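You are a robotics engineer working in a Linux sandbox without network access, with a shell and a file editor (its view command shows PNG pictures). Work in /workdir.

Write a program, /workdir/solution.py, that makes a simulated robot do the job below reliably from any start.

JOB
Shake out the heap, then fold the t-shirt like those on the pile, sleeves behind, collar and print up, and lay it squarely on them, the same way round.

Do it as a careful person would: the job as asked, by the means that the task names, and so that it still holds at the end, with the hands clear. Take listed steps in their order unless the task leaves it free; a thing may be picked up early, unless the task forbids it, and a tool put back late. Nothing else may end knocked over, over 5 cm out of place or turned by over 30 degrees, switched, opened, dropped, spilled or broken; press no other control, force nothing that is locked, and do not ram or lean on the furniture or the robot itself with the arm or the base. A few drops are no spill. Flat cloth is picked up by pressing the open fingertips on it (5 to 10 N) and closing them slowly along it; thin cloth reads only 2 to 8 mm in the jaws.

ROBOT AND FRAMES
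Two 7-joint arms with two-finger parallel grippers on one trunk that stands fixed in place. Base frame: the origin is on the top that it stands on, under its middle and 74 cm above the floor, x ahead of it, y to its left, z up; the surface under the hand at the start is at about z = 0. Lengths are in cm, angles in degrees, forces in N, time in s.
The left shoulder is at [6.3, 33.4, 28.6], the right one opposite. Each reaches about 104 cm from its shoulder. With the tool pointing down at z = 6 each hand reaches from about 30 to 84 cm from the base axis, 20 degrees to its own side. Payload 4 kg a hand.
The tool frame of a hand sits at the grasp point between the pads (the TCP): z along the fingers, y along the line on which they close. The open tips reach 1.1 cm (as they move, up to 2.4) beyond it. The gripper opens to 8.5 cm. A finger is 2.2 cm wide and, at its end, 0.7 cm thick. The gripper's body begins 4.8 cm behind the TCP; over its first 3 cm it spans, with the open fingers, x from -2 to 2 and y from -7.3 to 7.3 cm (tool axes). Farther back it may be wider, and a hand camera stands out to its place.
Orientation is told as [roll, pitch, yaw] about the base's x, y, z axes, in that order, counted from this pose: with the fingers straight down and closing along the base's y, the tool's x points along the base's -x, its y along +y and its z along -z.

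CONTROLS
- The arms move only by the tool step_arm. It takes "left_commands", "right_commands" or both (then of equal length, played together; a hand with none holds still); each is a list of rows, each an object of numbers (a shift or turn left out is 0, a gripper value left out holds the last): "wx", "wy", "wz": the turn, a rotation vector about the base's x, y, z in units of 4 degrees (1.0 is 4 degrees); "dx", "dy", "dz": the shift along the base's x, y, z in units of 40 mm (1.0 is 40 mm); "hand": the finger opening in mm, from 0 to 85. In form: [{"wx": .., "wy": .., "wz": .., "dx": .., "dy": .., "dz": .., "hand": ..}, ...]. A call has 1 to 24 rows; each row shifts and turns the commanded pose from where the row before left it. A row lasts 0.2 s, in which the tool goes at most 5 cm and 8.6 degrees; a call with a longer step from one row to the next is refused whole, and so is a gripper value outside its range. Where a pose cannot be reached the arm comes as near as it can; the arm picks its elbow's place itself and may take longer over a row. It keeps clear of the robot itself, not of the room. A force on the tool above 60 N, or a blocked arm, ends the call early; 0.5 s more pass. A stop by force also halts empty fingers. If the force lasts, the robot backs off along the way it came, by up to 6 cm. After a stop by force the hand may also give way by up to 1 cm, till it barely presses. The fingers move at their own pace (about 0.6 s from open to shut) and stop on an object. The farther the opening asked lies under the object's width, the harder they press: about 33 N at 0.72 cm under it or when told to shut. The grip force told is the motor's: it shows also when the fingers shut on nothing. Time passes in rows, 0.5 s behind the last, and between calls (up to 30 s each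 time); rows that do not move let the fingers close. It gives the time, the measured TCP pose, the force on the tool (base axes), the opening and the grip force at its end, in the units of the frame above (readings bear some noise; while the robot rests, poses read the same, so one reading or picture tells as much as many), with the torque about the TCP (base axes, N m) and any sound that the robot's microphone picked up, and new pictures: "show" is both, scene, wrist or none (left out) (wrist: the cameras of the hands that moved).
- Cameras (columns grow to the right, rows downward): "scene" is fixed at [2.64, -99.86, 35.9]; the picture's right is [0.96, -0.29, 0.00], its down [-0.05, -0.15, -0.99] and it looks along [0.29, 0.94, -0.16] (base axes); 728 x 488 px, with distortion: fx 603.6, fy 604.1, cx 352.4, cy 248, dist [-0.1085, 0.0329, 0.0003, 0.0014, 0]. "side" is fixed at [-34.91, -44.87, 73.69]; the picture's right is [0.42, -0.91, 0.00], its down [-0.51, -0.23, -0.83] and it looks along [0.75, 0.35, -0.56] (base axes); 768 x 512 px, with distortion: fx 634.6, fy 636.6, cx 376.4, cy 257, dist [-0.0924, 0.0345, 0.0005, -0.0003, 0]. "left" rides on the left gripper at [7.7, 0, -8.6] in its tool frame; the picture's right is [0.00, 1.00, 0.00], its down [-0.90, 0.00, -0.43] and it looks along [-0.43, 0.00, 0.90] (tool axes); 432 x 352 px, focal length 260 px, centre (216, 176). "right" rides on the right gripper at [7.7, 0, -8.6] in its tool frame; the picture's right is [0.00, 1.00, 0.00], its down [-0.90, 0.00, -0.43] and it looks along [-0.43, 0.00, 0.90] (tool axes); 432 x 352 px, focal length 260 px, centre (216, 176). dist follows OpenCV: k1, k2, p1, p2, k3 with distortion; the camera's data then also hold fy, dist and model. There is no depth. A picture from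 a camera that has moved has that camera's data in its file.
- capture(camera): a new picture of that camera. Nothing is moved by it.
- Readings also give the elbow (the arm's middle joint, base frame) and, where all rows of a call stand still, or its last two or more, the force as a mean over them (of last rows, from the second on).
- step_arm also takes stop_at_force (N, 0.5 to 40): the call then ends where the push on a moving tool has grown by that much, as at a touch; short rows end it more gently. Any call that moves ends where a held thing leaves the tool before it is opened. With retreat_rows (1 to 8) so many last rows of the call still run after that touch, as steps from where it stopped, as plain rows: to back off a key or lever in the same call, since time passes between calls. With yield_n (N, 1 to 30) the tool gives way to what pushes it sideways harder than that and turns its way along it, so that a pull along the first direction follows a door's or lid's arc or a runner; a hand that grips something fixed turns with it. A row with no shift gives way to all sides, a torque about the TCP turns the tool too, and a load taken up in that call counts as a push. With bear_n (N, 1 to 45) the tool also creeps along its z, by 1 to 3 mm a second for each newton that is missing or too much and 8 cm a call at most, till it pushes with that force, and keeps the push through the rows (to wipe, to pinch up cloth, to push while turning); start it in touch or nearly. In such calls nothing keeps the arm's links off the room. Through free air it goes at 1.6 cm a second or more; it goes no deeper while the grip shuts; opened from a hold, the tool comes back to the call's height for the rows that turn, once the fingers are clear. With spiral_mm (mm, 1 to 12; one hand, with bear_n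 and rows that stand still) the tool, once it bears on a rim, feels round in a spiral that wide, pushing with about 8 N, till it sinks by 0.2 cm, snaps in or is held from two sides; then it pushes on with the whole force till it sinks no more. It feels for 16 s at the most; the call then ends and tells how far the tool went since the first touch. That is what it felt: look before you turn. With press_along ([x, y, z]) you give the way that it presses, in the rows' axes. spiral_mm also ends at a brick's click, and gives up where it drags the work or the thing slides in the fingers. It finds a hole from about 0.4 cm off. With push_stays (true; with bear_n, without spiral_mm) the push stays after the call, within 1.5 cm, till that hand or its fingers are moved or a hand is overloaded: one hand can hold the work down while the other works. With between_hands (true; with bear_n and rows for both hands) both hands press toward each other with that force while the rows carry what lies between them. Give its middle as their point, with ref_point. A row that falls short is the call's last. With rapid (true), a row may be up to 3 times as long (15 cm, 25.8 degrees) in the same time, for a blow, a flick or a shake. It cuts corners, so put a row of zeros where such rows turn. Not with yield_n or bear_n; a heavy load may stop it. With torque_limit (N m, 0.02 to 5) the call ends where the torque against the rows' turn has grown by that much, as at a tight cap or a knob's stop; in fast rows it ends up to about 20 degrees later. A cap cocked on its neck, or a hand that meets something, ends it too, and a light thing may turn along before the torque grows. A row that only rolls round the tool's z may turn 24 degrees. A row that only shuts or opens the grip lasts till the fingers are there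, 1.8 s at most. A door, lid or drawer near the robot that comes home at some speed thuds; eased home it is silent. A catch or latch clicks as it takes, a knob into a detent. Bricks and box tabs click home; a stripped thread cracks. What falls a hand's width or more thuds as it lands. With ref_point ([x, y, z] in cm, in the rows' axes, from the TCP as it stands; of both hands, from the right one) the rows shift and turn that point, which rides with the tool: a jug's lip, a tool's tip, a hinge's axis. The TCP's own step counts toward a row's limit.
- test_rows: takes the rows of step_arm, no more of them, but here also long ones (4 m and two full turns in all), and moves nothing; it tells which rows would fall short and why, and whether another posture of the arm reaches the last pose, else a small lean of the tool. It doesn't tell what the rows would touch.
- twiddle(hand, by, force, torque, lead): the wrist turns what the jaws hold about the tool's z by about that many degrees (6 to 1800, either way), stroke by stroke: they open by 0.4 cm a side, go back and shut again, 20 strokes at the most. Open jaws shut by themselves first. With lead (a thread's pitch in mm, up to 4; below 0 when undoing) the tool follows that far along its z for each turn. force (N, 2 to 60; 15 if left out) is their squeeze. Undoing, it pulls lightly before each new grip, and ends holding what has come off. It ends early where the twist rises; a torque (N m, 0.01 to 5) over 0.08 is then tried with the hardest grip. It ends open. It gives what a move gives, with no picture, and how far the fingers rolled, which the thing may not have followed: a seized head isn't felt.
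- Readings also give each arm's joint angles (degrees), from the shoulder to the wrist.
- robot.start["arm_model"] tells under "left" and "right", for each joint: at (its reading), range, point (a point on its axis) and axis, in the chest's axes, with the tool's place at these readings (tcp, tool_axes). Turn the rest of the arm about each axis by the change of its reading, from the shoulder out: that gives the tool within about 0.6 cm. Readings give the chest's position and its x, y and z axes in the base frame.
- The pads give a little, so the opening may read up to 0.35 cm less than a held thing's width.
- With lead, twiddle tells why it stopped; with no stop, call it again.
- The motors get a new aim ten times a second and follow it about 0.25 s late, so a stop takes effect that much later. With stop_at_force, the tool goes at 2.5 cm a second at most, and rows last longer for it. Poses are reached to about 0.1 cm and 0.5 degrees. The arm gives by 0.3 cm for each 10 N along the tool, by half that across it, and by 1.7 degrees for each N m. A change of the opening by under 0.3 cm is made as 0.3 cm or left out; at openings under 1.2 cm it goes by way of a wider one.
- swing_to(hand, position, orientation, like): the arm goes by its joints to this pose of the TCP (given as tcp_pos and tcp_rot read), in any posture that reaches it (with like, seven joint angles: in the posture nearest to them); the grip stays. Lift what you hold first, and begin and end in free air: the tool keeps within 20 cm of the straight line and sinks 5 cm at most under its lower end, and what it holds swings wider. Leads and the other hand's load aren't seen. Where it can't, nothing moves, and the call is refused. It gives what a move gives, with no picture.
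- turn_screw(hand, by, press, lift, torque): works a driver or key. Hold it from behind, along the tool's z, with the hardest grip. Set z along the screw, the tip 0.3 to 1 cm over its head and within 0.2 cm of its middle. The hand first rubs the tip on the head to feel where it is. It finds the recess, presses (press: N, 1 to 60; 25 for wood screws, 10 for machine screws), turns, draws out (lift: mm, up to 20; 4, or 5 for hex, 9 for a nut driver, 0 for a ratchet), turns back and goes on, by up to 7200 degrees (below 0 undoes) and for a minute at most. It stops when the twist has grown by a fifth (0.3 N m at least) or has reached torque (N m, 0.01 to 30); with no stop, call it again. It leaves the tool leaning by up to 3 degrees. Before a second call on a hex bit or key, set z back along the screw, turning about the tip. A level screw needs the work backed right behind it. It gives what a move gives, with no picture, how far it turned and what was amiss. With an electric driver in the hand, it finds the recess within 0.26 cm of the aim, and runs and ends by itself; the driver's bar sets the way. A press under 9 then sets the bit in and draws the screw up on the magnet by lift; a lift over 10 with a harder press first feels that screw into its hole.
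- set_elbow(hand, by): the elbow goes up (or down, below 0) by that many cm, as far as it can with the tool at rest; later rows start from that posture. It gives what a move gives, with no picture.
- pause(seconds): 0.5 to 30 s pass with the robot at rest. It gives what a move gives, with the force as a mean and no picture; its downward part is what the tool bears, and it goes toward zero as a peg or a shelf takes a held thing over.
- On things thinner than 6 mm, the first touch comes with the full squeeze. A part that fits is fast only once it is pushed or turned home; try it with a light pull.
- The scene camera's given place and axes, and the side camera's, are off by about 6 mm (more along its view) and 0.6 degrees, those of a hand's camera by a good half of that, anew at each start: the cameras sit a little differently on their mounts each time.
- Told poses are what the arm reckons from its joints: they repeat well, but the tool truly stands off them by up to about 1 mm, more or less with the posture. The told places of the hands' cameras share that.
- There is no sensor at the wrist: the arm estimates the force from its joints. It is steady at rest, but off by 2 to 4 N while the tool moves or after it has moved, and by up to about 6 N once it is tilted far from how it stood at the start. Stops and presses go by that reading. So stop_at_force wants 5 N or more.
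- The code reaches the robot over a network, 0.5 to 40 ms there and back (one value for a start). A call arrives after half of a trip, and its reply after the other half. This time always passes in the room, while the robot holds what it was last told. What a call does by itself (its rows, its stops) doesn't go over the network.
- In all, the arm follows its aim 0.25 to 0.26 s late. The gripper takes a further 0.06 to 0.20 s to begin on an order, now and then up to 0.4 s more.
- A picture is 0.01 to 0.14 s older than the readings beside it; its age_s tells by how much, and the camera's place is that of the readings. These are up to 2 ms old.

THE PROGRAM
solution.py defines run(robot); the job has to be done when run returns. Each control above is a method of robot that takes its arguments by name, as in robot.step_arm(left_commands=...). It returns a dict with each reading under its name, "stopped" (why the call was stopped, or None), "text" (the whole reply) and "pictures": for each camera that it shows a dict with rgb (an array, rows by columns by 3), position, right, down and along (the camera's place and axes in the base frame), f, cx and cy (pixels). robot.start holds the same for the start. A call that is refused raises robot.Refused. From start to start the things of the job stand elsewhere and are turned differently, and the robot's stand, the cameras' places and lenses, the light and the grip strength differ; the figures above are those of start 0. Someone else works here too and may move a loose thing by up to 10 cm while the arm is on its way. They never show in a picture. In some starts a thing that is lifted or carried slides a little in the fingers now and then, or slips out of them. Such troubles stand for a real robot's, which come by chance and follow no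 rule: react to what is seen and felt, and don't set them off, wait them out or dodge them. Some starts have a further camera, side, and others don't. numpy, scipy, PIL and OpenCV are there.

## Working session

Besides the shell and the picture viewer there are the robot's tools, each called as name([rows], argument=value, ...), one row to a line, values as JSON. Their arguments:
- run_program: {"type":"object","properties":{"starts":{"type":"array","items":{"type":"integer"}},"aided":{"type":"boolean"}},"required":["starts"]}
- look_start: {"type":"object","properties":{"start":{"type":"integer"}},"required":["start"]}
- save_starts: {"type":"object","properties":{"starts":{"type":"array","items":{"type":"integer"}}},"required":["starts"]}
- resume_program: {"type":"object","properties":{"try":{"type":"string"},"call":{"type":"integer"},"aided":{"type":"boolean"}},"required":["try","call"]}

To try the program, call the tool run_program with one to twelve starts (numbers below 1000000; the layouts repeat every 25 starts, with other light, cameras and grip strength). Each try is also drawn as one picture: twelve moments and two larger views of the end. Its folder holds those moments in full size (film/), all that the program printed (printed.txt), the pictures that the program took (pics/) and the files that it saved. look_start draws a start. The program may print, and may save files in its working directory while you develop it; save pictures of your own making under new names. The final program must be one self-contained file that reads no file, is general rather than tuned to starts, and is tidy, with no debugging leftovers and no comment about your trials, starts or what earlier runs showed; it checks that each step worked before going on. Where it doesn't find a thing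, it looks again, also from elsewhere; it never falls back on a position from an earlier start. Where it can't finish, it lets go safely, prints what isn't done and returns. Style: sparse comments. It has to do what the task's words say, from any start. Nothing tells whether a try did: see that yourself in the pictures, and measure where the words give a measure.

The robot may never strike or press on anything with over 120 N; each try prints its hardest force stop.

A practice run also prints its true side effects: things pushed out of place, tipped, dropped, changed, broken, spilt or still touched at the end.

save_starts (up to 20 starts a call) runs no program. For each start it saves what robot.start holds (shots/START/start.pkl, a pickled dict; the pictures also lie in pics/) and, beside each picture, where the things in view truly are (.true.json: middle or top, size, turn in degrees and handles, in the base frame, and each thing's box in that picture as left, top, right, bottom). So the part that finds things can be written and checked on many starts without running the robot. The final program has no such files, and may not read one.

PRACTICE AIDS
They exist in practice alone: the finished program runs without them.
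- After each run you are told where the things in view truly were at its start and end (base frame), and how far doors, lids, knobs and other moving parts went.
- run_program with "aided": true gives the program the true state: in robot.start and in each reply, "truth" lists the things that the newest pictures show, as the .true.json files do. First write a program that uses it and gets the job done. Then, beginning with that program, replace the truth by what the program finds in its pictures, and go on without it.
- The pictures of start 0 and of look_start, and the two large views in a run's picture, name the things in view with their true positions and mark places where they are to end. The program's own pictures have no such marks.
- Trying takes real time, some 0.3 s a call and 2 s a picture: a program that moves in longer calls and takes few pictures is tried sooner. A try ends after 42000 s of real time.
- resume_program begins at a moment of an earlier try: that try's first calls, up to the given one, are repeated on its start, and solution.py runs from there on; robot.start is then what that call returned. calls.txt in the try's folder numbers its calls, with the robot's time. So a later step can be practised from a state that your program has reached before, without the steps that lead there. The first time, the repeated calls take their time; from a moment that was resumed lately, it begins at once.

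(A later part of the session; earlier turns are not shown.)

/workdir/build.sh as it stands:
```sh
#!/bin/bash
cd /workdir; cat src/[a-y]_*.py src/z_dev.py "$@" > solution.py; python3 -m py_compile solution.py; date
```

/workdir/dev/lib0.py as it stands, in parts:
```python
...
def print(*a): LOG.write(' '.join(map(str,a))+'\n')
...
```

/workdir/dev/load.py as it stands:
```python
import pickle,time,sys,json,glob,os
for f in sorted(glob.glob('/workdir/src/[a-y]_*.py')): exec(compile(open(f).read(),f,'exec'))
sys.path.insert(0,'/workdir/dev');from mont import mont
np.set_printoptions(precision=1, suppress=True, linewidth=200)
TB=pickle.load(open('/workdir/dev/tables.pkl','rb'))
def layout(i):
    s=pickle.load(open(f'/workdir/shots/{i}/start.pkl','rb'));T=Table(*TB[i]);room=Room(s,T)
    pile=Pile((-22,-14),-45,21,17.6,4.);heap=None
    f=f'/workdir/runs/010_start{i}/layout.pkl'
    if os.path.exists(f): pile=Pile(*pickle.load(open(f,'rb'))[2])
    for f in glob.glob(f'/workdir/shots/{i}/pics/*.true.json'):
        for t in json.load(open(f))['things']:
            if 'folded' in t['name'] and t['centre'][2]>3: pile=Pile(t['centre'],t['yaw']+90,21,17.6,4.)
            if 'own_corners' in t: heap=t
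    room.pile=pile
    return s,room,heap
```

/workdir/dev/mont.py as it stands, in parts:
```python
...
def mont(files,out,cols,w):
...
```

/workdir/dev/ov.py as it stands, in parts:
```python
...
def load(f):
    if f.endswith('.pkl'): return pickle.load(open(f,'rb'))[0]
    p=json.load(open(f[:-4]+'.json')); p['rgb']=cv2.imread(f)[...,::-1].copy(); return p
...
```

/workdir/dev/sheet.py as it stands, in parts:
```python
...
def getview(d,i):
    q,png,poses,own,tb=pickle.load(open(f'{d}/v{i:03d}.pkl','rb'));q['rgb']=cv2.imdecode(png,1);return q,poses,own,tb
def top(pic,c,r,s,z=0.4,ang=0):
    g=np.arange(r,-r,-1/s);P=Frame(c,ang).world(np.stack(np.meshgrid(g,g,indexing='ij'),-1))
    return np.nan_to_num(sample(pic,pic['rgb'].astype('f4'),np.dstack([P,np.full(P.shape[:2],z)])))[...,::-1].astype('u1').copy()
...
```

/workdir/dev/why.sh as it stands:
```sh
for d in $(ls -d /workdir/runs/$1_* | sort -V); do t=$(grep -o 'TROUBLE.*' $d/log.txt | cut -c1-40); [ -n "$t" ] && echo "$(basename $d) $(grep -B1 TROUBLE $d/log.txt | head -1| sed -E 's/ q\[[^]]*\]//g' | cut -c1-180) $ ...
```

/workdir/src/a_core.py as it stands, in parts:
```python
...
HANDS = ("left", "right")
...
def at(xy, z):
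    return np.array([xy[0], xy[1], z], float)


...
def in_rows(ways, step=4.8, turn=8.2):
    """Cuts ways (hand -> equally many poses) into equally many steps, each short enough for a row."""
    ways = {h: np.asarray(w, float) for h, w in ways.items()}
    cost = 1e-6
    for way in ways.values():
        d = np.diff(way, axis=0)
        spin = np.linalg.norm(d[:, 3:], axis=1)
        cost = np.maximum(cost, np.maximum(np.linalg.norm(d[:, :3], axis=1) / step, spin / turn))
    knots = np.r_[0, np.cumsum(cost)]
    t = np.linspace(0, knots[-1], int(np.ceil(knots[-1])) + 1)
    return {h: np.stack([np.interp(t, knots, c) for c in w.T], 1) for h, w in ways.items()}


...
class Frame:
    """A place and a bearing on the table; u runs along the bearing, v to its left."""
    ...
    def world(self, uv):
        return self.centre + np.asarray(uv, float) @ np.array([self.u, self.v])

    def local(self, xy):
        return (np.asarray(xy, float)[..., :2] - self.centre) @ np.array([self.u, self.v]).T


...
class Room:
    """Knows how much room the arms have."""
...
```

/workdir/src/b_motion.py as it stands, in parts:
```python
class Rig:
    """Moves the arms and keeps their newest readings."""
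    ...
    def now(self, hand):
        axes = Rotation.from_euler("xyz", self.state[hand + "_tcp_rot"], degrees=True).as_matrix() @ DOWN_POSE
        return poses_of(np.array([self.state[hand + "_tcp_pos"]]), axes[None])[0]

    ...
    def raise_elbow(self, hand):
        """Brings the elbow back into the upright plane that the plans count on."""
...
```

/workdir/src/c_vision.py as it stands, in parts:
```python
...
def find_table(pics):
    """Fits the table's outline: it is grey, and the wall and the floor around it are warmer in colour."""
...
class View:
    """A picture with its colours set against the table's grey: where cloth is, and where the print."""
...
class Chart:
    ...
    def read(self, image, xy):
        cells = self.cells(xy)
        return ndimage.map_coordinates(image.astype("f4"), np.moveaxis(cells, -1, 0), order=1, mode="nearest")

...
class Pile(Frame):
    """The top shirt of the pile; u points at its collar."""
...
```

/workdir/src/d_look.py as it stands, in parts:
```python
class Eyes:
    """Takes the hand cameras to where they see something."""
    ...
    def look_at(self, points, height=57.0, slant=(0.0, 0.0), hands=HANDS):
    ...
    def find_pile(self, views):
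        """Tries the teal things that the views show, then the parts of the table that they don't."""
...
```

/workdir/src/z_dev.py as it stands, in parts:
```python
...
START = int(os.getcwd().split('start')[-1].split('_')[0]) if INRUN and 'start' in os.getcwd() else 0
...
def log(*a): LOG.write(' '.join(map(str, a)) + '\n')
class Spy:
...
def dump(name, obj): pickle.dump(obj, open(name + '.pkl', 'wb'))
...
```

View /workdir/dev/a.png

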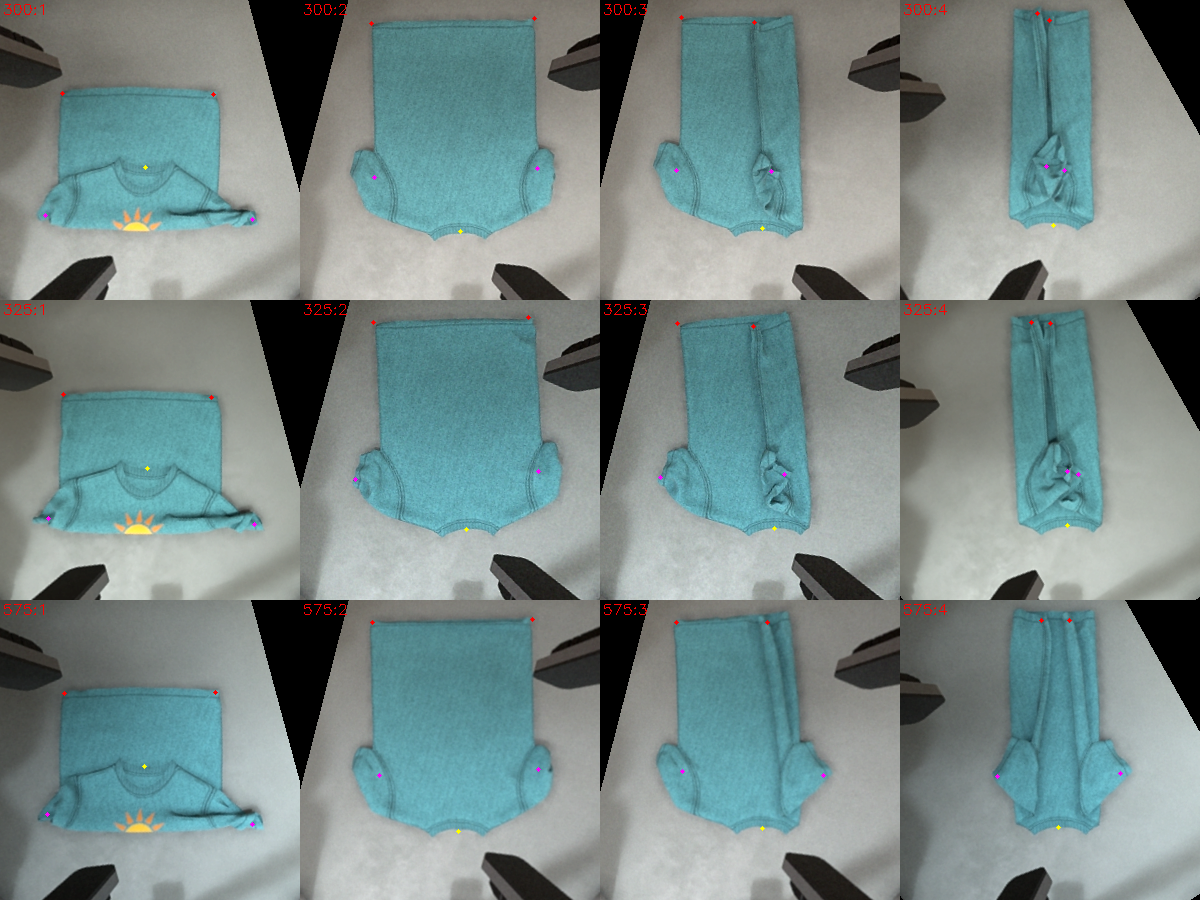

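```bash
cd /workdir; ls runs | sed 's/_start.*//' | uniq -c; ls runs/010_start3 runs/011_start*| head -60; cat dev/e5.py; cat dev/e3.py | head -40; tail -12 runs/013_start375/printed.txt; tail -4 runs/013_start375/log.txt | cut -c1-300
```

```text
      1 002
      1 004
      1 005
      1 006
      4 007
      1 008
      1 009
     12 010
     12 011
     12 012
     12 013
runs/010_start3:
calls.txt
film
film.png
layout.pkl
log.txt
pics
printed.txt
solution.py
v000.pkl
v001.pkl
v002.pkl
v003.pkl
v004.pkl
v005.pkl
v006.pkl

runs/011_start300:
calls.txt
film
film.png
log.txt
pics
printed.txt
solution.py

runs/011_start325:
calls.txt
film
film.png
log.txt
look_1.pkl
pics
printed.txt
solution.py
v000.pkl

runs/011_start350:
calls.txt
film
film.png
log.txt
look_1.pkl
look_2.pkl
pics
printed.txt
solution.py
v000.pkl
v001.pkl
v002.pkl

runs/011_start375:
calls.txt
film
film.png
log.txt
look_1.pkl
pics
printed.txt
solution.py
def run(robot):
    robot=Spy(robot)
    table=find_table(list(robot.start['pictures'].values()))
    room=Room(robot.start,table);rig=Rig(robot,room);eyes=Eyes(rig)
    poses={h:rig.now(h) for h in HANDS}
    views=[View(p,room,poses,c if c in HANDS else None) for c,p in robot.start['pictures'].items()]
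    pile=eyes.find_pile(views)
    log('PILE',pile and (pile.centre,pile.angle,pile.length,pile.width,pile.top))
    dump('layout',(table.centre,table.angle,pile and (pile.centre,pile.angle,pile.length,pile.width,pile.top)))
def both(b,steps,tag='',**kw):
    r=[dict(dx=x/4,dy=y/4,dz=z/4) for x,y,z in steps]
    b.play({'left':r,'right':r},tag,**kw)
def run(robot):
    b=Bot(robot)
    V={41.61:0,39.49:1,39.85:2}.get(robot.start['right_tcp_pos'][0],3)
    print('variant',V)
    A=[30.3,-19.8];B=[18,-3.2]
    b.swing('right',A+[18],rpy(0,0,140))
    b.swing('left',B+[18],rpy(0,0,180))
    b.move(left=(B+[2.7],None),right=(A+[2.7],None),speed=4,grip={'left':35,'right':40})
    r=[{}]*2+[{'hand':0}]
    if V==1: r=[{}]*2+[{'hand':w} for w in (28,20,12,6,0)]+[{}]
    if V==2: r=[{}]*2+[{'hand':w,'dx':0.002} for w in (28,20,12,6,0,0,0)]
    if V==3: r=[{'dz':-0.05}]+[{'hand':w,'dz':0.01} for w in (28,20,12,6,0,0,0)]
    b.play({'left':r,'right':r},'close',**({'bear_n':7} if V<3 else {}))
    b.move(left=([28,5,25],rpy(0,0,180)),right=([34,-20,25],rpy(0,0,180)),speed=4.9)
    b.move(left=([45,15,45],None),right=([45,-25,45],None),speed=4.9)
    if V==1: both(b,[(0,0,-12),(0,0,0),(0,0,12),(0,0,0)]*2,'shake',rapid=True)
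    if V>=2: both(b,[(-12,0,0),(0,0,0),(12,0,0),(0,0,0)]*2,'shake',rapid=True)
    b.snap('scene','side')
    if V==2:
        b.move(left=([25,15,32],None),right=([25,-25,32],None),speed=4.9)
        b.move(left=([56,15,4],None),right=([56,-25,4],None),speed=4.9)
    elif V==3:
        both(b,[(14,0,0),(0,0,-12),(-8,0,-12),(-10,0,-10),(-10,0,-7)],'fling',rapid=True)
    else:
        b.move(left=([58,15,30],None),right=([58,-25,30],None),speed=4.9)
        b.move(left=([28,15,4],None),right=([28,-25,4],None),speed=4.9)
    b.play({'left':[{'hand':40,'dz':.01}]*3+[{'dz':1}]*4,'right':[{'hand':40,'dz':.01}]*3+[{'dz':1}]*4},'open')
    b.move(left=([40,-5,48],rpy(0,-20,180)),right=([40,-50,40],None),grip={'left':85})
    b.snap('left','side')
           ~~~~~~~~~^^^^^^^^^^^^^^^^^^^^^^^^^^^^^^^^^^^^^^^^^^^^^^^^^^^^^^^^^^^^^^^^
  File "solution.py", line 252, in play
    self.state = self.robot.step_arm(**{h + "_commands": r[i:i + size] for h, r in rows.items()}, **options)
                 ~~~~~~~~~~~~~~~~~~~^^^^^^^^^^^^^^^^^^^^^^^^^^^^^^^^^^^^^^^^^^^^^^^^^^^^^^^^^^^^^^^^^^^^^^^^
  File "solution.py", line 840, in call
    r = getattr(s.r, name)(**kw); s.n += 1; s.note(r)
           ~~~~~~~~~~~~^^
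Refused: row 17 steps farther than a row can; nothing moved
#35 [702s t=82.6] step_arm/3 _run_code>run>pinch  l [63.3, -14.9, 2.9] F[0.9, 3.2, 7.7] w0.32/34.3 q[46, 69, 5, 41, 7, 60, 131] | r [34.0, -19.0, 2.9] F[-1.5, -0.1, 7.4] w0.37/34.9 q[20, 33, -8, 131, 15, 16, 141]
#36 [745s t=84.9] step_arm/9 _run_code>run>carry  l [62.6, -1.4, 3.0] F[0.6, -0.1, 4.3] w0.32/34.7 q[23, 61, -10, 60, 0, 54, 151] | r [33.3, -1.2, 3.2] F[-2.2, -1.5, 5.1] w0.37/34.7 q[50, 43, -6, 103, 15, 44, 115]
#37 [790s t=87.7] step_arm/1 _run_code>run>release  l [62.6, -1.5, 3.0] F[-0.3, 1.2, -0.6] w3.04/0.5 q[23, 61, -10, 60, 0, 55, 150] | r [33.3, -1.3, 3.1] F[-1.6, -0.7, 1.8] w3.04/0.0 q[50, 43, -6, 103, 16, 43, 115]
#38 [805s t=89.0] step_arm/3 _run_code>run>release  l [62.5, -1.4, 12.7] F[0.3, -0.6, -1.2] w3.04/0.0 q[23, 54, -11, 56, 0, 66, 149] | r [33.2, -1.3, 13.2] F[-0.5, 0.4, -0.7] w3.04/0.0 q[47, 33, -10, 99, 13, 58, 118]
```

```bash
cd /workdir; python3 - <<'E'
import re
p='src/a_core.py';s=open(p).read()
s=s.replace("""        spin = np.linalg.norm(d[:, 3:], axis=1)
""","""        lean = np.linalg.norm(way[:, 4:], axis=1)
        spin = np.linalg.norm(d[:, 3:], axis=1) * (1 + np.maximum(lean[1:], lean[:-1]) / 230)
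""")
open(p,'w').write(s)
E
cat > dev/e8.py <<'E'
def run(robot):
    robot=Spy(robot)
    table=find_table(list(robot.start['pictures'].values()))
    log('TABLE',table.centre,table.angle,pickle.load(open('/workdir/dev/tables.pkl','rb'))[START%25])
    room=Room(robot.start,table);rig=Rig(robot,room);eyes=Eyes(rig)
    poses={h:rig.now(h) for h in HANDS}
    views=[View(p,room,poses,c if c in HANDS else None) for c,p in robot.start['pictures'].items()]
    for h in HANDS: rig.raise_elbow(h)
    pile=eyes.find_pile(views)
    log('PILE',pile and (pile.centre,pile.angle,pile.length,pile.width,pile.top))
    dump('layout',(table.centre,table.angle,pile and (pile.centre,pile.angle,pile.length,pile.width,pile.top)))
    c=np.array(robot.truth['centre'])[:2]
    for k,(h,sl) in enumerate([(46,(0,0)),(44,(.3,0)),(44,(0,.3)),(44,(0,-.3))]):
        try: v=eyes.look_at(at(c,2),h,sl)
        except Trouble as e: log('TROUBLE',e);continue
        t=robot.truth;log('LOOK',k,v.id,t);dump(f'look_h{k}',(v.id,t,c))
E
./build.sh dev/e8.py
```

```text
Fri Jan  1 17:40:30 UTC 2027
```

run_program(starts=[112,113,114,115,116,117,118,119,120,121,122,123], aided=true)

```text
start 112: the program ran to its end; ended at 62 s after 36 calls; force stops 0; side effects: none; picture: runs/014_start112/film.png
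truly, at the start (base frame, cm): rumpled teal t-shirt middle [12.7, 14.4, 3.2], its own corners (two of the hem, then the upper outer ends) [[5.3, 17.2, 0.1], [12.3, 15.0, 0.1], [13.3, 3.3, 0.1], [10.8, 23.6, 0.1]], the middle of its top edge [19.5, 8.9, 0.5], 20% lying open
truly, at the end (base frame, cm): rumpled teal t-shirt middle [12.7, 14.4, 3.2], its own corners (two of the hem, then the upper outer ends) [[5.3, 17.2, 0.1], [12.3, 15.0, 0.1], [13.3, 3.3, 0.1], [10.8, 23.6, 0.1]], the middle of its top edge [19.5, 8.9, 0.5], 20% lying open

start 113: the program ran to its end; ended at 40 s after 26 calls; force stops 0; side effects: none; picture: runs/014_start113/film.png
truly, at the start (base frame, cm): rumpled teal t-shirt middle [13.9, -9.2, 3.2], its own corners (two of the hem, then the upper outer ends) [[9.2, -15.6, 0.1], [13.2, -9.5, 0.1], [24.7, -11.7, 0.1], [4.5, -8.6, 0.1]], the middle of its top edge [21.0, -4.2, 0.5], 21% lying open; folded teal t-shirt middle [37.0, -39.0, 3.6], turned -43.0 degrees; folded teal t-shirt middle [36.6, -38.8, 1.5], turned -46.0 degrees; shirt board middle [36.6, -39.0, 0.3], turned -45.0 degrees
truly, at the end (base frame, cm): rumpled teal t-shirt middle [13.9, -9.2, 3.2], its own corners (two of the hem, then the upper outer ends) [[9.2, -15.6, 0.1], [13.2, -9.5, 0.1], [24.7, -11.7, 0.1], [4.5, -8.6, 0.1]], the middle of its top edge [21.0, -4.2, 0.5], 21% lying open; folded teal t-shirt middle [37.0, -39.0, 3.6], turned -43.0 degrees; folded teal t-shirt middle [36.6, -38.8, 1.5], turned -46.0 degrees; shirt board middle [36.6, -39.0, 0.3], turned -45.0 degrees

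start 114: the program ran to its end; ended at 72 s after 32 calls; force stops 0; side effects: none; picture: runs/014_start114/film.png
truly, at the start (base frame, cm): rumpled teal t-shirt middle [26.1, -9.4, 3.2], its own corners (two of the hem, then the upper outer ends) [[18.2, -8.8, 0.1], [25.5, -9.0, 0.1], [29.6, -19.9, 0.1], [21.8, -1.0, 0.1]], the middle of its top edge [34.1, -12.9, 0.5], 21% lying open; folded teal t-shirt middle [13.1, -56.4, 3.6], turned -76.0 degrees; folded teal t-shirt middle [13.0, -55.5, 1.5], turned -79.0 degrees
truly, at the end (base frame, cm): rumpled teal t-shirt middle [26.1, -9.4, 3.2], its own corners (two of the hem, then the upper outer ends) [[18.2, -8.8, 0.1], [25.5, -9.0, 0.1], [29.6, -19.9, 0.1], [21.8, -1.0, 0.1]], the middle of its top edge [34.1, -12.9, 0.5], 21% lying open; folded teal t-shirt middle [13.1, -56.4, 3.6], turned -76.0 degrees; folded teal t-shirt middle [13.0, -55.5, 1.5], turned -79.0 degrees; shirt board middle [12.8, -56.2, 0.3], turned -77.0 degrees

start 115: the program ran to its end; ended at 47 s after 27 calls; force stops 0; side effects: none; picture: runs/014_start115/film.png
truly, at the start (base frame, cm): rumpled teal t-shirt middle [6.2, -18.6, 3.2], its own corners (two of the hem, then the upper outer ends) [[1.7, -25.2, 0.1], [5.5, -19.0, 0.1], [17.0, -20.8, 0.1], [-3.3, -18.3, 0.1]], the middle of its top edge [13.1, -13.4, 0.5], 20% lying open; folded teal t-shirt middle [38.8, -49.6, 3.6], turned -42.0 degrees; folded teal t-shirt middle [38.4, -49.3, 1.5], turned -44.0 degrees; shirt board middle [38.3, -49.6, 0.3], turned -43.0 degrees
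truly, at the end (base frame, cm): rumpled teal t-shirt middle [6.2, -18.6, 3.2], its own corners (two of the hem, then the upper outer ends) [[1.7, -25.2, 0.1], [5.5, -19.0, 0.1], [17.0, -20.8, 0.1], [-3.3, -18.3, 0.1]], the middle of its top edge [13.1, -13.4, 0.5], 20% lying open

start 116: the program ran to its end; ended at 43 s after 25 calls; force stops 0; side effects: none; picture: runs/014_start116/film.png
truly, at the start (base frame, cm): rumpled teal t-shirt middle [16.1, -14.7, 3.2], its own corners (two of the hem, then the upper outer ends) [[9.4, -19.0, 0.1], [15.3, -14.8, 0.1], [25.2, -21.0, 0.1], [7.5, -10.7, 0.1]], the middle of its top edge [24.5, -12.7, 0.5], 21% lying open; folded teal t-shirt middle [38.3, -40.2, 3.6], turned -40.0 degrees; folded teal t-shirt middle [37.9, -39.7, 1.5], turned -43.0 degrees; shirt board middle [37.8, -40.2, 0.3], turned -41.0 degrees
truly, at the end (base frame, cm): rumpled teal t-shirt middle [16.1, -14.7, 3.2], its own corners (two of the hem, then the upper outer ends) [[9.4, -19.0, 0.1], [15.3, -14.8, 0.1], [25.2, -21.0, 0.1], [7.5, -10.7, 0.1]], the middle of its top edge [24.5, -12.7, 0.5], 21% lying open

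start 117: the program ran to its end; ended at 48 s after 28 calls; force stops 0; side effects: none; picture: runs/014_start117/film.png
truly, at the start (base frame, cm): rumpled teal t-shirt middle [19.7, -21.1, 3.2], its own corners (two of the hem, then the upper outer ends) [[13.8, -26.4, 0.1], [19.0, -21.3, 0.1], [29.7, -25.9, 0.1], [10.7, -18.5, 0.1]], the middle of its top edge [27.8, -17.8, 0.5], 21% lying open; folded teal t-shirt middle [42.3, -55.2, 3.6], turned -69.0 degrees; folded teal t-shirt middle [41.6, -54.7, 1.5], turned -72.0 degrees; shirt board middle [42.0, -55.0, 0.3], turned -70.0 degrees
truly, at the end (base frame, cm): rumpled teal t-shirt middle [19.7, -21.1, 3.2], its own corners (two of the hem, then the upper outer ends) [[13.8, -26.4, 0.1], [19.0, -21.3, 0.1], [29.7, -25.9, 0.1], [10.7, -18.5, 0.1]], the middle of its top edge [27.8, -17.8, 0.5], 21% lying open; folded teal t-shirt middle [42.3, -55.2, 3.6], turned -69.0 degrees; folded teal t-shirt middle [41.6, -54.7, 1.5], turned -72.0 degrees; shirt board middle [42.0, -55.0, 0.3], turned -70.0 degrees

start 118: the program ran to its end; ended at 59 s after 29 calls; force stops 0; side effects: none; picture: runs/014_start118/film.png
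truly, at the start (base frame, cm): rumpled teal t-shirt middle [22.3, 16.2, 3.2], its own corners (two of the hem, then the upper outer ends) [[15.9, 20.9, 0.1], [22.0, 16.9, 0.1], [19.8, 5.5, 0.1], [23.0, 25.7, 0.1]], the middle of its top edge [27.3, 9.1, 0.5], 21% lying open
truly, at the end (base frame, cm): rumpled teal t-shirt middle [22.3, 16.2, 3.2], its own corners (two of the hem, then the upper outer ends) [[15.9, 20.9, 0.1], [22.0, 16.9, 0.1], [19.8, 5.5, 0.1], [23.0, 25.7, 0.1]], the middle of its top edge [27.3, 9.1, 0.5], 21% lying open

start 119: the program ran to its end; ended at 43 s after 24 calls; force stops 0; side effects: none; picture: runs/014_start119/film.png
truly, at the start (base frame, cm): rumpled teal t-shirt middle [14.0, 6.4, 3.2], its own corners (two of the hem, then the upper outer ends) [[8.0, 11.6, 0.1], [13.8, 7.1, 0.1], [10.6, -4.1, 0.1], [15.5, 15.7, 0.1]], the middle of its top edge [18.4, -1.1, 0.5], 21% lying open
truly, at the end (base frame, cm): rumpled teal t-shirt middle [14.0, 6.4, 3.2], its own corners (two of the hem, then the upper outer ends) [[8.0, 11.6, 0.1], [13.8, 7.1, 0.1], [10.6, -4.1, 0.1], [15.5, 15.7, 0.1]], the middle of its top edge [18.4, -1.1, 0.5], 21% lying open

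start 120: the program ran to its end; ended at 46 s after 25 calls; force stops 0; side effects: none; picture: runs/014_start120/film.png
truly, at the start (base frame, cm): rumpled teal t-shirt middle [14.2, 4.9, 3.2], its own corners (two of the hem, then the upper outer ends) [[7.6, 9.3, 0.1], [13.8, 5.6, 0.1], [12.1, -6.0, 0.1], [14.5, 14.3, 0.1]], the middle of its top edge [19.4, -2.1, 0.5], 20% lying open
truly, at the end (base frame, cm): rumpled teal t-shirt middle [14.2, 4.9, 3.2], its own corners (two of the hem, then the upper outer ends) [[7.6, 9.3, 0.1], [13.8, 5.6, 0.1], [12.1, -6.0, 0.1], [14.5, 14.3, 0.1]], the middle of its top edge [19.4, -2.1, 0.5], 20% lying open

start 121: the program ran to its end; ended at 46 s after 28 calls; force stops 0; side effects: none; picture: runs/014_start121/film.png
truly, at the start (base frame, cm): rumpled teal t-shirt middle [19.7, 14.4, 3.2], its own corners (two of the hem, then the upper outer ends) [[14.9, 20.7, 0.1], [19.6, 15.2, 0.1], [14.4, 4.7, 0.1], [22.9, 23.3, 0.1]], the middle of its top edge [22.7, 6.2, 0.5], 21% lying open
truly, at the end (base frame, cm): rumpled teal t-shirt middle [19.7, 14.4, 3.2], its own corners (two of the hem, then the upper outer ends) [[14.9, 20.7, 0.1], [19.6, 15.2, 0.1], [14.4, 4.7, 0.1], [22.9, 23.3, 0.1]], the middle of its top edge [22.7, 6.2, 0.5], 21% lying open

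start 122: the program ran to its end; ended at 59 s after 35 calls; force stops 0; side effects: none; picture: runs/014_start122/film.png
truly, at the start (base frame, cm): rumpled teal t-shirt middle [14.9, 5.9, 3.2], its own corners (two of the hem, then the upper outer ends) [[9.2, 11.5, 0.1], [14.7, 6.6, 0.1], [10.9, -4.4, 0.1], [16.9, 15.2, 0.1]], the middle of its top edge [18.8, -1.8, 0.5], 21% lying open
truly, at the end (base frame, cm): rumpled teal t-shirt middle [14.9, 5.9, 3.2], its own corners (two of the hem, then the upper outer ends) [[9.2, 11.5, 0.1], [14.7, 6.6, 0.1], [10.9, -4.4, 0.1], [16.9, 15.2, 0.1]], the middle of its top edge [18.8, -1.8, 0.5], 21% lying open

start 123: the program ran to its end; ended at 42 s after 26 calls; force stops 0; side effects: none; picture: runs/014_start123/film.png
truly, at the start (base frame, cm): rumpled teal t-shirt middle [25.3, -8.7, 3.2], its own corners (two of the hem, then the upper outer ends) [[17.5, -7.4, 0.1], [24.7, -8.2, 0.1], [28.0, -19.4, 0.1], [21.6, 0.0, 0.1]], the middle of its top edge [33.0, -12.7, 0.5], 21% lying open; folded teal t-shirt middle [18.1, -55.8, 3.6], turned -100.0 degrees
truly, at the end (base frame, cm): rumpled teal t-shirt middle [25.3, -8.7, 3.2], its own corners (two of the hem, then the upper outer ends) [[17.5, -7.4, 0.1], [24.7, -8.2, 0.1], [28.0, -19.4, 0.1], [21.6, 0.0, 0.1]], the middle of its top edge [33.0, -12.7, 0.5], 21% lying open; folded teal t-shirt middle [18.1, -55.8, 3.6], turned -100.0 degrees; folded teal t-shirt middle [17.9, -55.9, 1.5], turned -103.0 degrees; shirt board middle [17.9, -55.4, 0.3], turned -101.0 degrees
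```

```bash
cd /workdir; grep -h "TABLE\|PILE\|TROUBLE" runs/014_*/log.txt | cut -c1-200; python3 dev/sheet.py 14 h0 16 9 4
```

```text
TABLE [88.7 10.3] -45.0 (array([88.1, 10.3]), -45.5)
PILE (array([-17.6, -13.9]), -58.40428364521731, np.float64(20.843066056523213), np.float64(17.54342716663271), np.float64(4.251677058074883))
TABLE [19.1 58.7] 45.0 (array([18.8, 58.4]), 45.0)
PILE (array([ 36.7, -39.5]), 44.99373412050521, np.float64(21.4995331766628), np.float64(17.75109158232904), np.float64(3.6705335556545036))
TABLE [74.4 39. ] 0.0 (array([74.6, 42. ]), 0.0)
PILE (array([ 12.3, -56.5]), 13.662838800885487, np.float64(20.657296061552806), np.float64(17.106051919882795), np.float64(4.166763098660757))
TABLE [18.8 51.3] 45.0 (array([18.7, 51.2]), 45.0)
PILE (array([ 37.7, -50.1]), 48.04179762512566, np.float64(20.732686857820244), np.float64(17.179922135483196), np.float64(4.328744687263519))
TABLE [17.2 58.8] 45.5 (array([20.3, 57.8]), 44.5)
PILE (array([ 37.8, -40.5]), 50.18581301457225, np.float64(21.1336680355757), np.float64(17.654587191257356), np.float64(4.118323610890797))
TABLE [20.3 51.6] 44.0 (array([18.6, 53.3]), 44.5)
PILE (array([ 42., -55.]), 20.376858735798297, np.float64(20.694685362192338), np.float64(17.20578201498801), np.float64(4.183272190904423))
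TABLE [88. 11.] -45.0 (array([88.5,  9.8]), -45.5)
PILE (array([-18.2, -14.6]), -20.81726178790506, np.float64(21.428899714340282), np.float64(17.85236638674804), np.float64(3.7681824395989074))
TABLE [81.7  5.8] -43.0 (array([79.8,  3.7]), -45.0)
PILE (array([-20.8, -17.9]), -63.177058722048926, np.float64(20.482887264004024), np.float64(17.250138802267692), np.float64(4.359145439382325))
TABLE [82.4  4.5] -44.5 (array([81.5,  3.4]), -45.0)
PILE (array([-19.7, -16.2]), -66.04004713898843, np.float64(21.17910557782416), np.float64(17.747212437335495), np.float64(3.6266350806769956))
TABLE [88.4 10.6] -45.0 (array([88.4, 10.6]), -45.0)
PILE (array([-18.1, -15.4]), -20.357017504995937, np.float64(21.419388304974884), np.float64(18.15222274437192), np.float64(3.014921213554388))
TABLE [81.8  4.4] -44.0 (array([80.2,  4. ]), -44.5)
PILE (array([-22.1, -15.2]), -12.557438188546467, np.float64(20.61086235761794), np.float64(17.25973048133234), np.float64(4.366596691674712))
TABLE [74.4 40. ] 0.0 (array([75.1, 38.3]), -0.5)
PILE (array([ 17.4, -55.7]), -10.21080968986535, np.float64(21.328837937001), np.float64(17.918156048475936), np.float64(4.238406504214051))
```

View /workdir/dev/a.png

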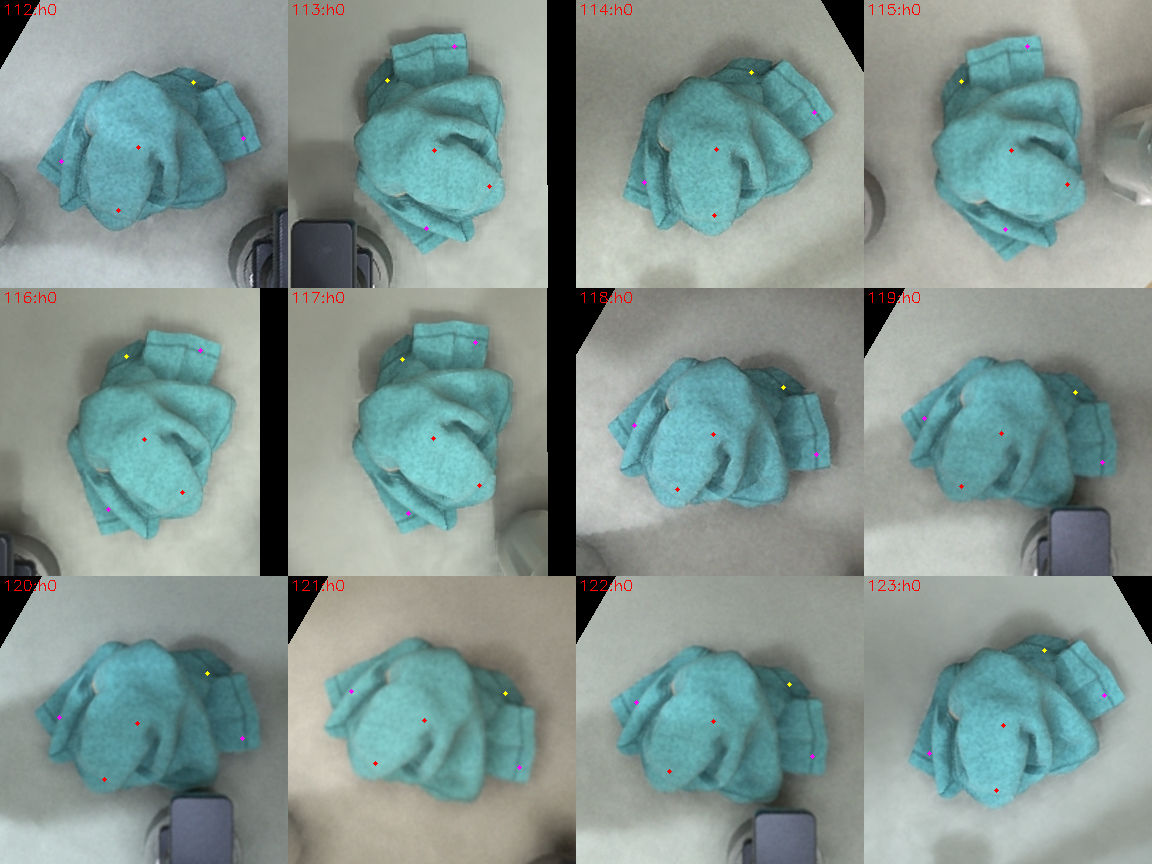

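```bash
cd /workdir; grep -h "^#" runs/01[123]_*/log.txt | grep step_arm | sed -E 's/^#[0-9]+ \[[^]]*\] step_arm\/[0-9]+ //' | grep -vE '^\S+  [lr] \[' | cut -c1-220 | head -20; bash dev/why.sh 012; bash dev/why.sh 011;  python3 dev/sheet.py 12 4,5,6 24 5 6; python3 -c "
import pickle
s=pickle.load(open('shots/0/start.pkl','rb'));print(s['arm_model']['right']['range'])"
```

```text
012_start300 #47 [1064s t=124.2] step_arm/3 _run_code>run>pinch  l [33.2, 17.3, 2.8] F[1.6, -1.4, 7.0] w0.72/5.5 | r [60.5, 14.6, 2.4] F[-0.4, 0.6, 7.0] w0.0/24.4 TROUBLE the right hand holds nothing ost
012_start350 #2 [3s t=4.9] swing_to/7 _run_code>run>raise_elbow  r [43.9, -39.6, 33.4] F[0.9, 0.3, -0.9] w8.52/0.1 TROUBLE no free way for the arms tion.py
012_start425 #1 [2s t=2.6] swing_to/7 _run_code>run>raise_elbow  r [43.9, -54.2, 35.5] F[-1.1, -0.7, 0.6] w8.52/0.1 TROUBLE no free way for the arms tion.py
012_start500 #1 [3s t=4.8] swing_to/7 _run_code>run>raise_elbow  r [39.3, -44.0, 35.6] F[0.7, -0.6, 1.7] w8.51/0.0 TROUBLE no free way for the arms tion.py
012_start550 #45 [842s t=111.1] step_arm/3 _run_code>run>pinch  l [33.2, 17.0, 2.8] F[-1.7, -1.1, 8.0] w0.36/44.1 | r [60.3, 14.3, 2.8] F[0.6, -0.3, 5.2] w0.04/43.8 TROUBLE the right hand holds nothing ost
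012_start575 #1 [2s t=3.6] swing_to/7 _run_code>run>raise_elbow  r [48.2, -43.8, 32.4] F[-0.7, -0.3, -0.8] w8.53/0.1 TROUBLE no free way for the arms tion.py
011_start300 #8 [262s t=27.4] step_arm/10 _run_code>run>carry  l [29.3, 20.4, 6.8] F[0.8, -2.0, -1.0] w0.36/29.5 | r [30.5, -20.5, 8.0] F[-1.6, 0.4, 1.2] w0.36/29.8 TROUBLE the right hand fell short (w)
011_start325 #20 [327s t=44.1] step_arm/3 _run_code>run>pinch  l [52.0, 16.5, 2.7] F[-0.8, -1.4, 7.2] w0.0/22.5 | r [52.6, -12.2, 2.6] F[0.0, -0.3, 7.0] w0.16/27.5 TROUBLE the left hand holds nothing aceb
011_start350  [ 12.  -21.5]] [21.2  0. ] TROUBLE no free way for the arms tion.py
011_start375 #19 [315s t=39.9] step_arm/3 _run_code>run>pinch  l [51.9, 16.7, 2.7] F[-0.6, 0.2, 6.9] w0.0/27.8 | r [52.4, -13.4, 2.6] F[-2.4, -0.9, 7.7] w0.0/28.1 TROUBLE the right hand holds nothing ceb
011_start400  [ 12.4 -20.3]] [20.5 -0. ] TROUBLE no free way for the arms tion.py
011_start425 #19 [309s t=39.5] step_arm/3 _run_code>run>pinch  l [52.0, 17.0, 2.6] F[0.0, 1.5, 7.4] w0.0/24.7 | r [52.1, -12.4, 2.7] F[-1.2, 0.2, 7.1] w0.16/30.6 TROUBLE the left hand holds nothing aceb
011_start450 #49 [511s t=106.8] step_arm/3 _run_code>run>pinch  l [31.0, 18.3, 2.8] F[0.8, -1.8, 7.3] w0.48/34.3 | r [60.3, 15.9, 2.6] F[-2.7, -2.7, 6.5] w0.0/27.1 TROUBLE the right hand holds nothing ost
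011_start475 #19 [337s t=44.4] step_arm/3 _run_code>run>pinch  l [53.1, 17.0, 2.6] F[-0.2, 0.2, 6.2] w0.05/38.6 | r [50.5, -13.2, 2.5] F[-0.8, -0.8, 7.4] w0.0/31.3 TROUBLE the right hand holds nothing ceb
011_start500 LOOK 3 4 [[60.6, 14.8, 1.0], [63.7, -8.1, 0.8], [34.7, 13.7, 2.0], [63.4, 18.4, 0.1]] [46.2, 8.4, 3.1] 0.39 6.4 TROUBLE no room for the arms Traceback (
011_start525 LOOK 0 0 [[34.4, 1.6, 2.3], [41.1, 1.5, 3.3], [42.1, -4.1, 0.1], [32.7, 3.1, 0.1]] [50.3, -1.4, 0.7] 0.16 10.6 TROUBLE no room for the arms Traceback (
011_start550  [  9.7 -22.1]] [20.7  0. ] TROUBLE no free way for the arms tion.py
011_start575 #33 [438s t=69.1] step_arm/3 _run_code>run>pinch  l [53.2, 19.0, 2.6] F[-1.1, -0.3, 6.4] w0.22/28.7 | r [53.6, -11.0, 2.6] F[-1.0, 0.0, 6.2] w0.0/23.6 TROUBLE the right hand holds nothing ceb
[[-175.0, 175.0], [-126.0, 126.0], [-175.0, 175.0], [2.0, 145.0], [-175.0, 175.0], [-117.0, 117.0], [-175.0, 175.0]]
```

View /workdir/dev/a.png

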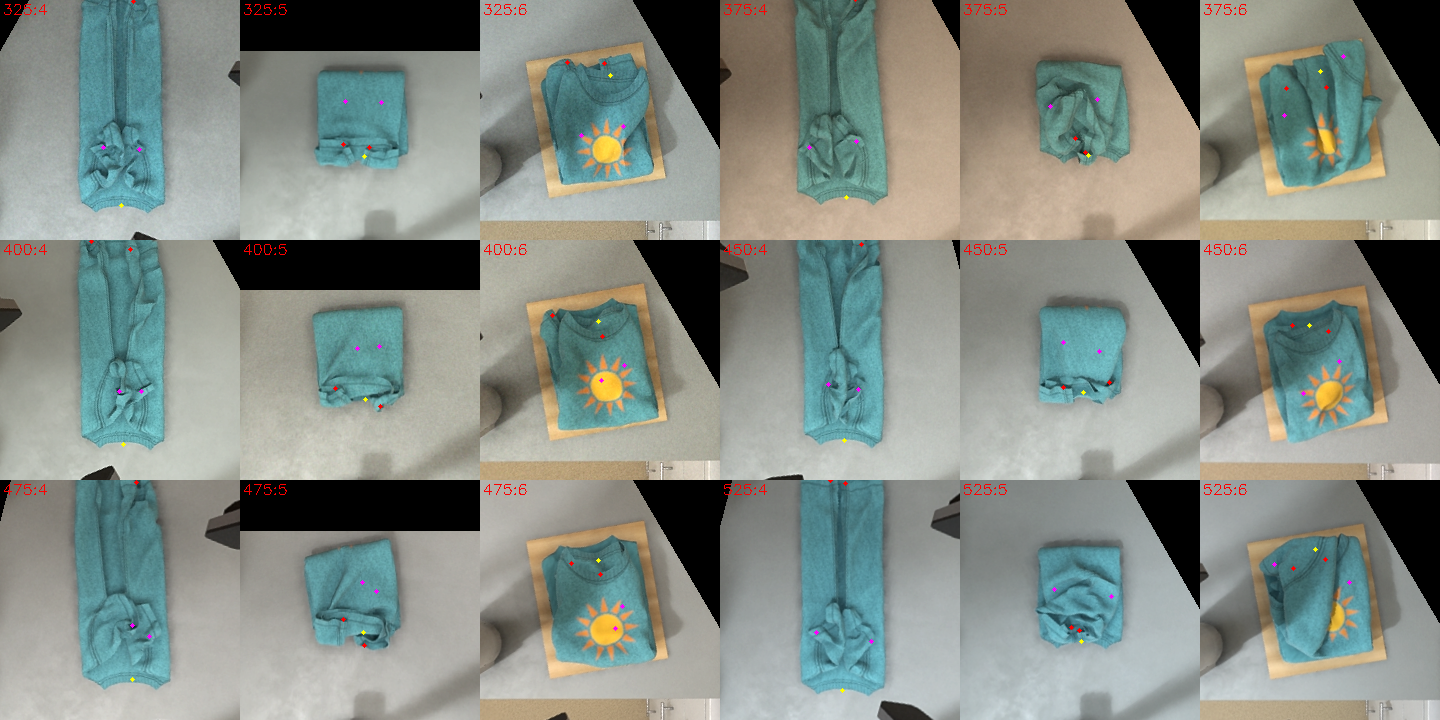

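```bash
cd /workdir; cat > dev/t.py <<'E'
exec(open('/workdir/dev/sheet.py').read().split("if __name__")[0])
ims=[]
for n in (113,114,116):
    d=f'/workdir/runs/014_start{n}'
    t=[t for f in glob.glob(f'/workdir/shots/{n%25}/pics/*.true.json') for t in json.load(open(f))['things'] if 'folded' in t['name'] and t['centre'][2]>3][0]
    print(t)
    F=Frame(t['centre'],t['yaw']+90);pl=Pile(*pickle.load(open(d+'/layout.pkl','rb'))[2])
    k=pickle.load(open(d+'/look_h0.pkl','rb'))[0]
    for i in (k-3,k-1):
        im=top(getview(d,i)[0],F.centre,17,11,4.0,F.angle)
        for G,L,W,col in ((F,t['size'][1],t['size'][0],(0,0,255)),(pl,pl.length,pl.width,(255,0,0))):
            P=F.local(G.world(np.array([[1,1],[1,-1],[-1,-1],[-1,1]])*[L/2,W/2]));cv2.polylines(im,[((17-P[:,::-1])*11).astype('i4')],True,col,1)
        ims.append(im)
mont(ims,'/workdir/dev/a.png',3,ims[0].shape[1])
E
python3 dev/t.py
```

```text
{'name': 'folded teal t-shirt', 'centre': [37.0, -39.0, 3.6], 'size': [18.9, 22.9, 2.1], 'yaw': -43.0, 'tilt': 0, 'foot_top_z': [2.6, 4.7], 'box': [177, 437, 376, 528]}
{'name': 'folded teal t-shirt', 'centre': [13.1, -56.4, 3.6], 'size': [18.9, 22.9, 2.1], 'yaw': -76.0, 'tilt': 0, 'foot_top_z': [2.6, 4.7]}
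{'name': 'folded teal t-shirt', 'centre': [38.3, -40.2, 3.6], 'size': [18.9, 22.9, 2.1], 'yaw': -40.0, 'tilt': 0, 'foot_top_z': [2.6, 4.7], 'box': [224, 496, 405, 528]}
```

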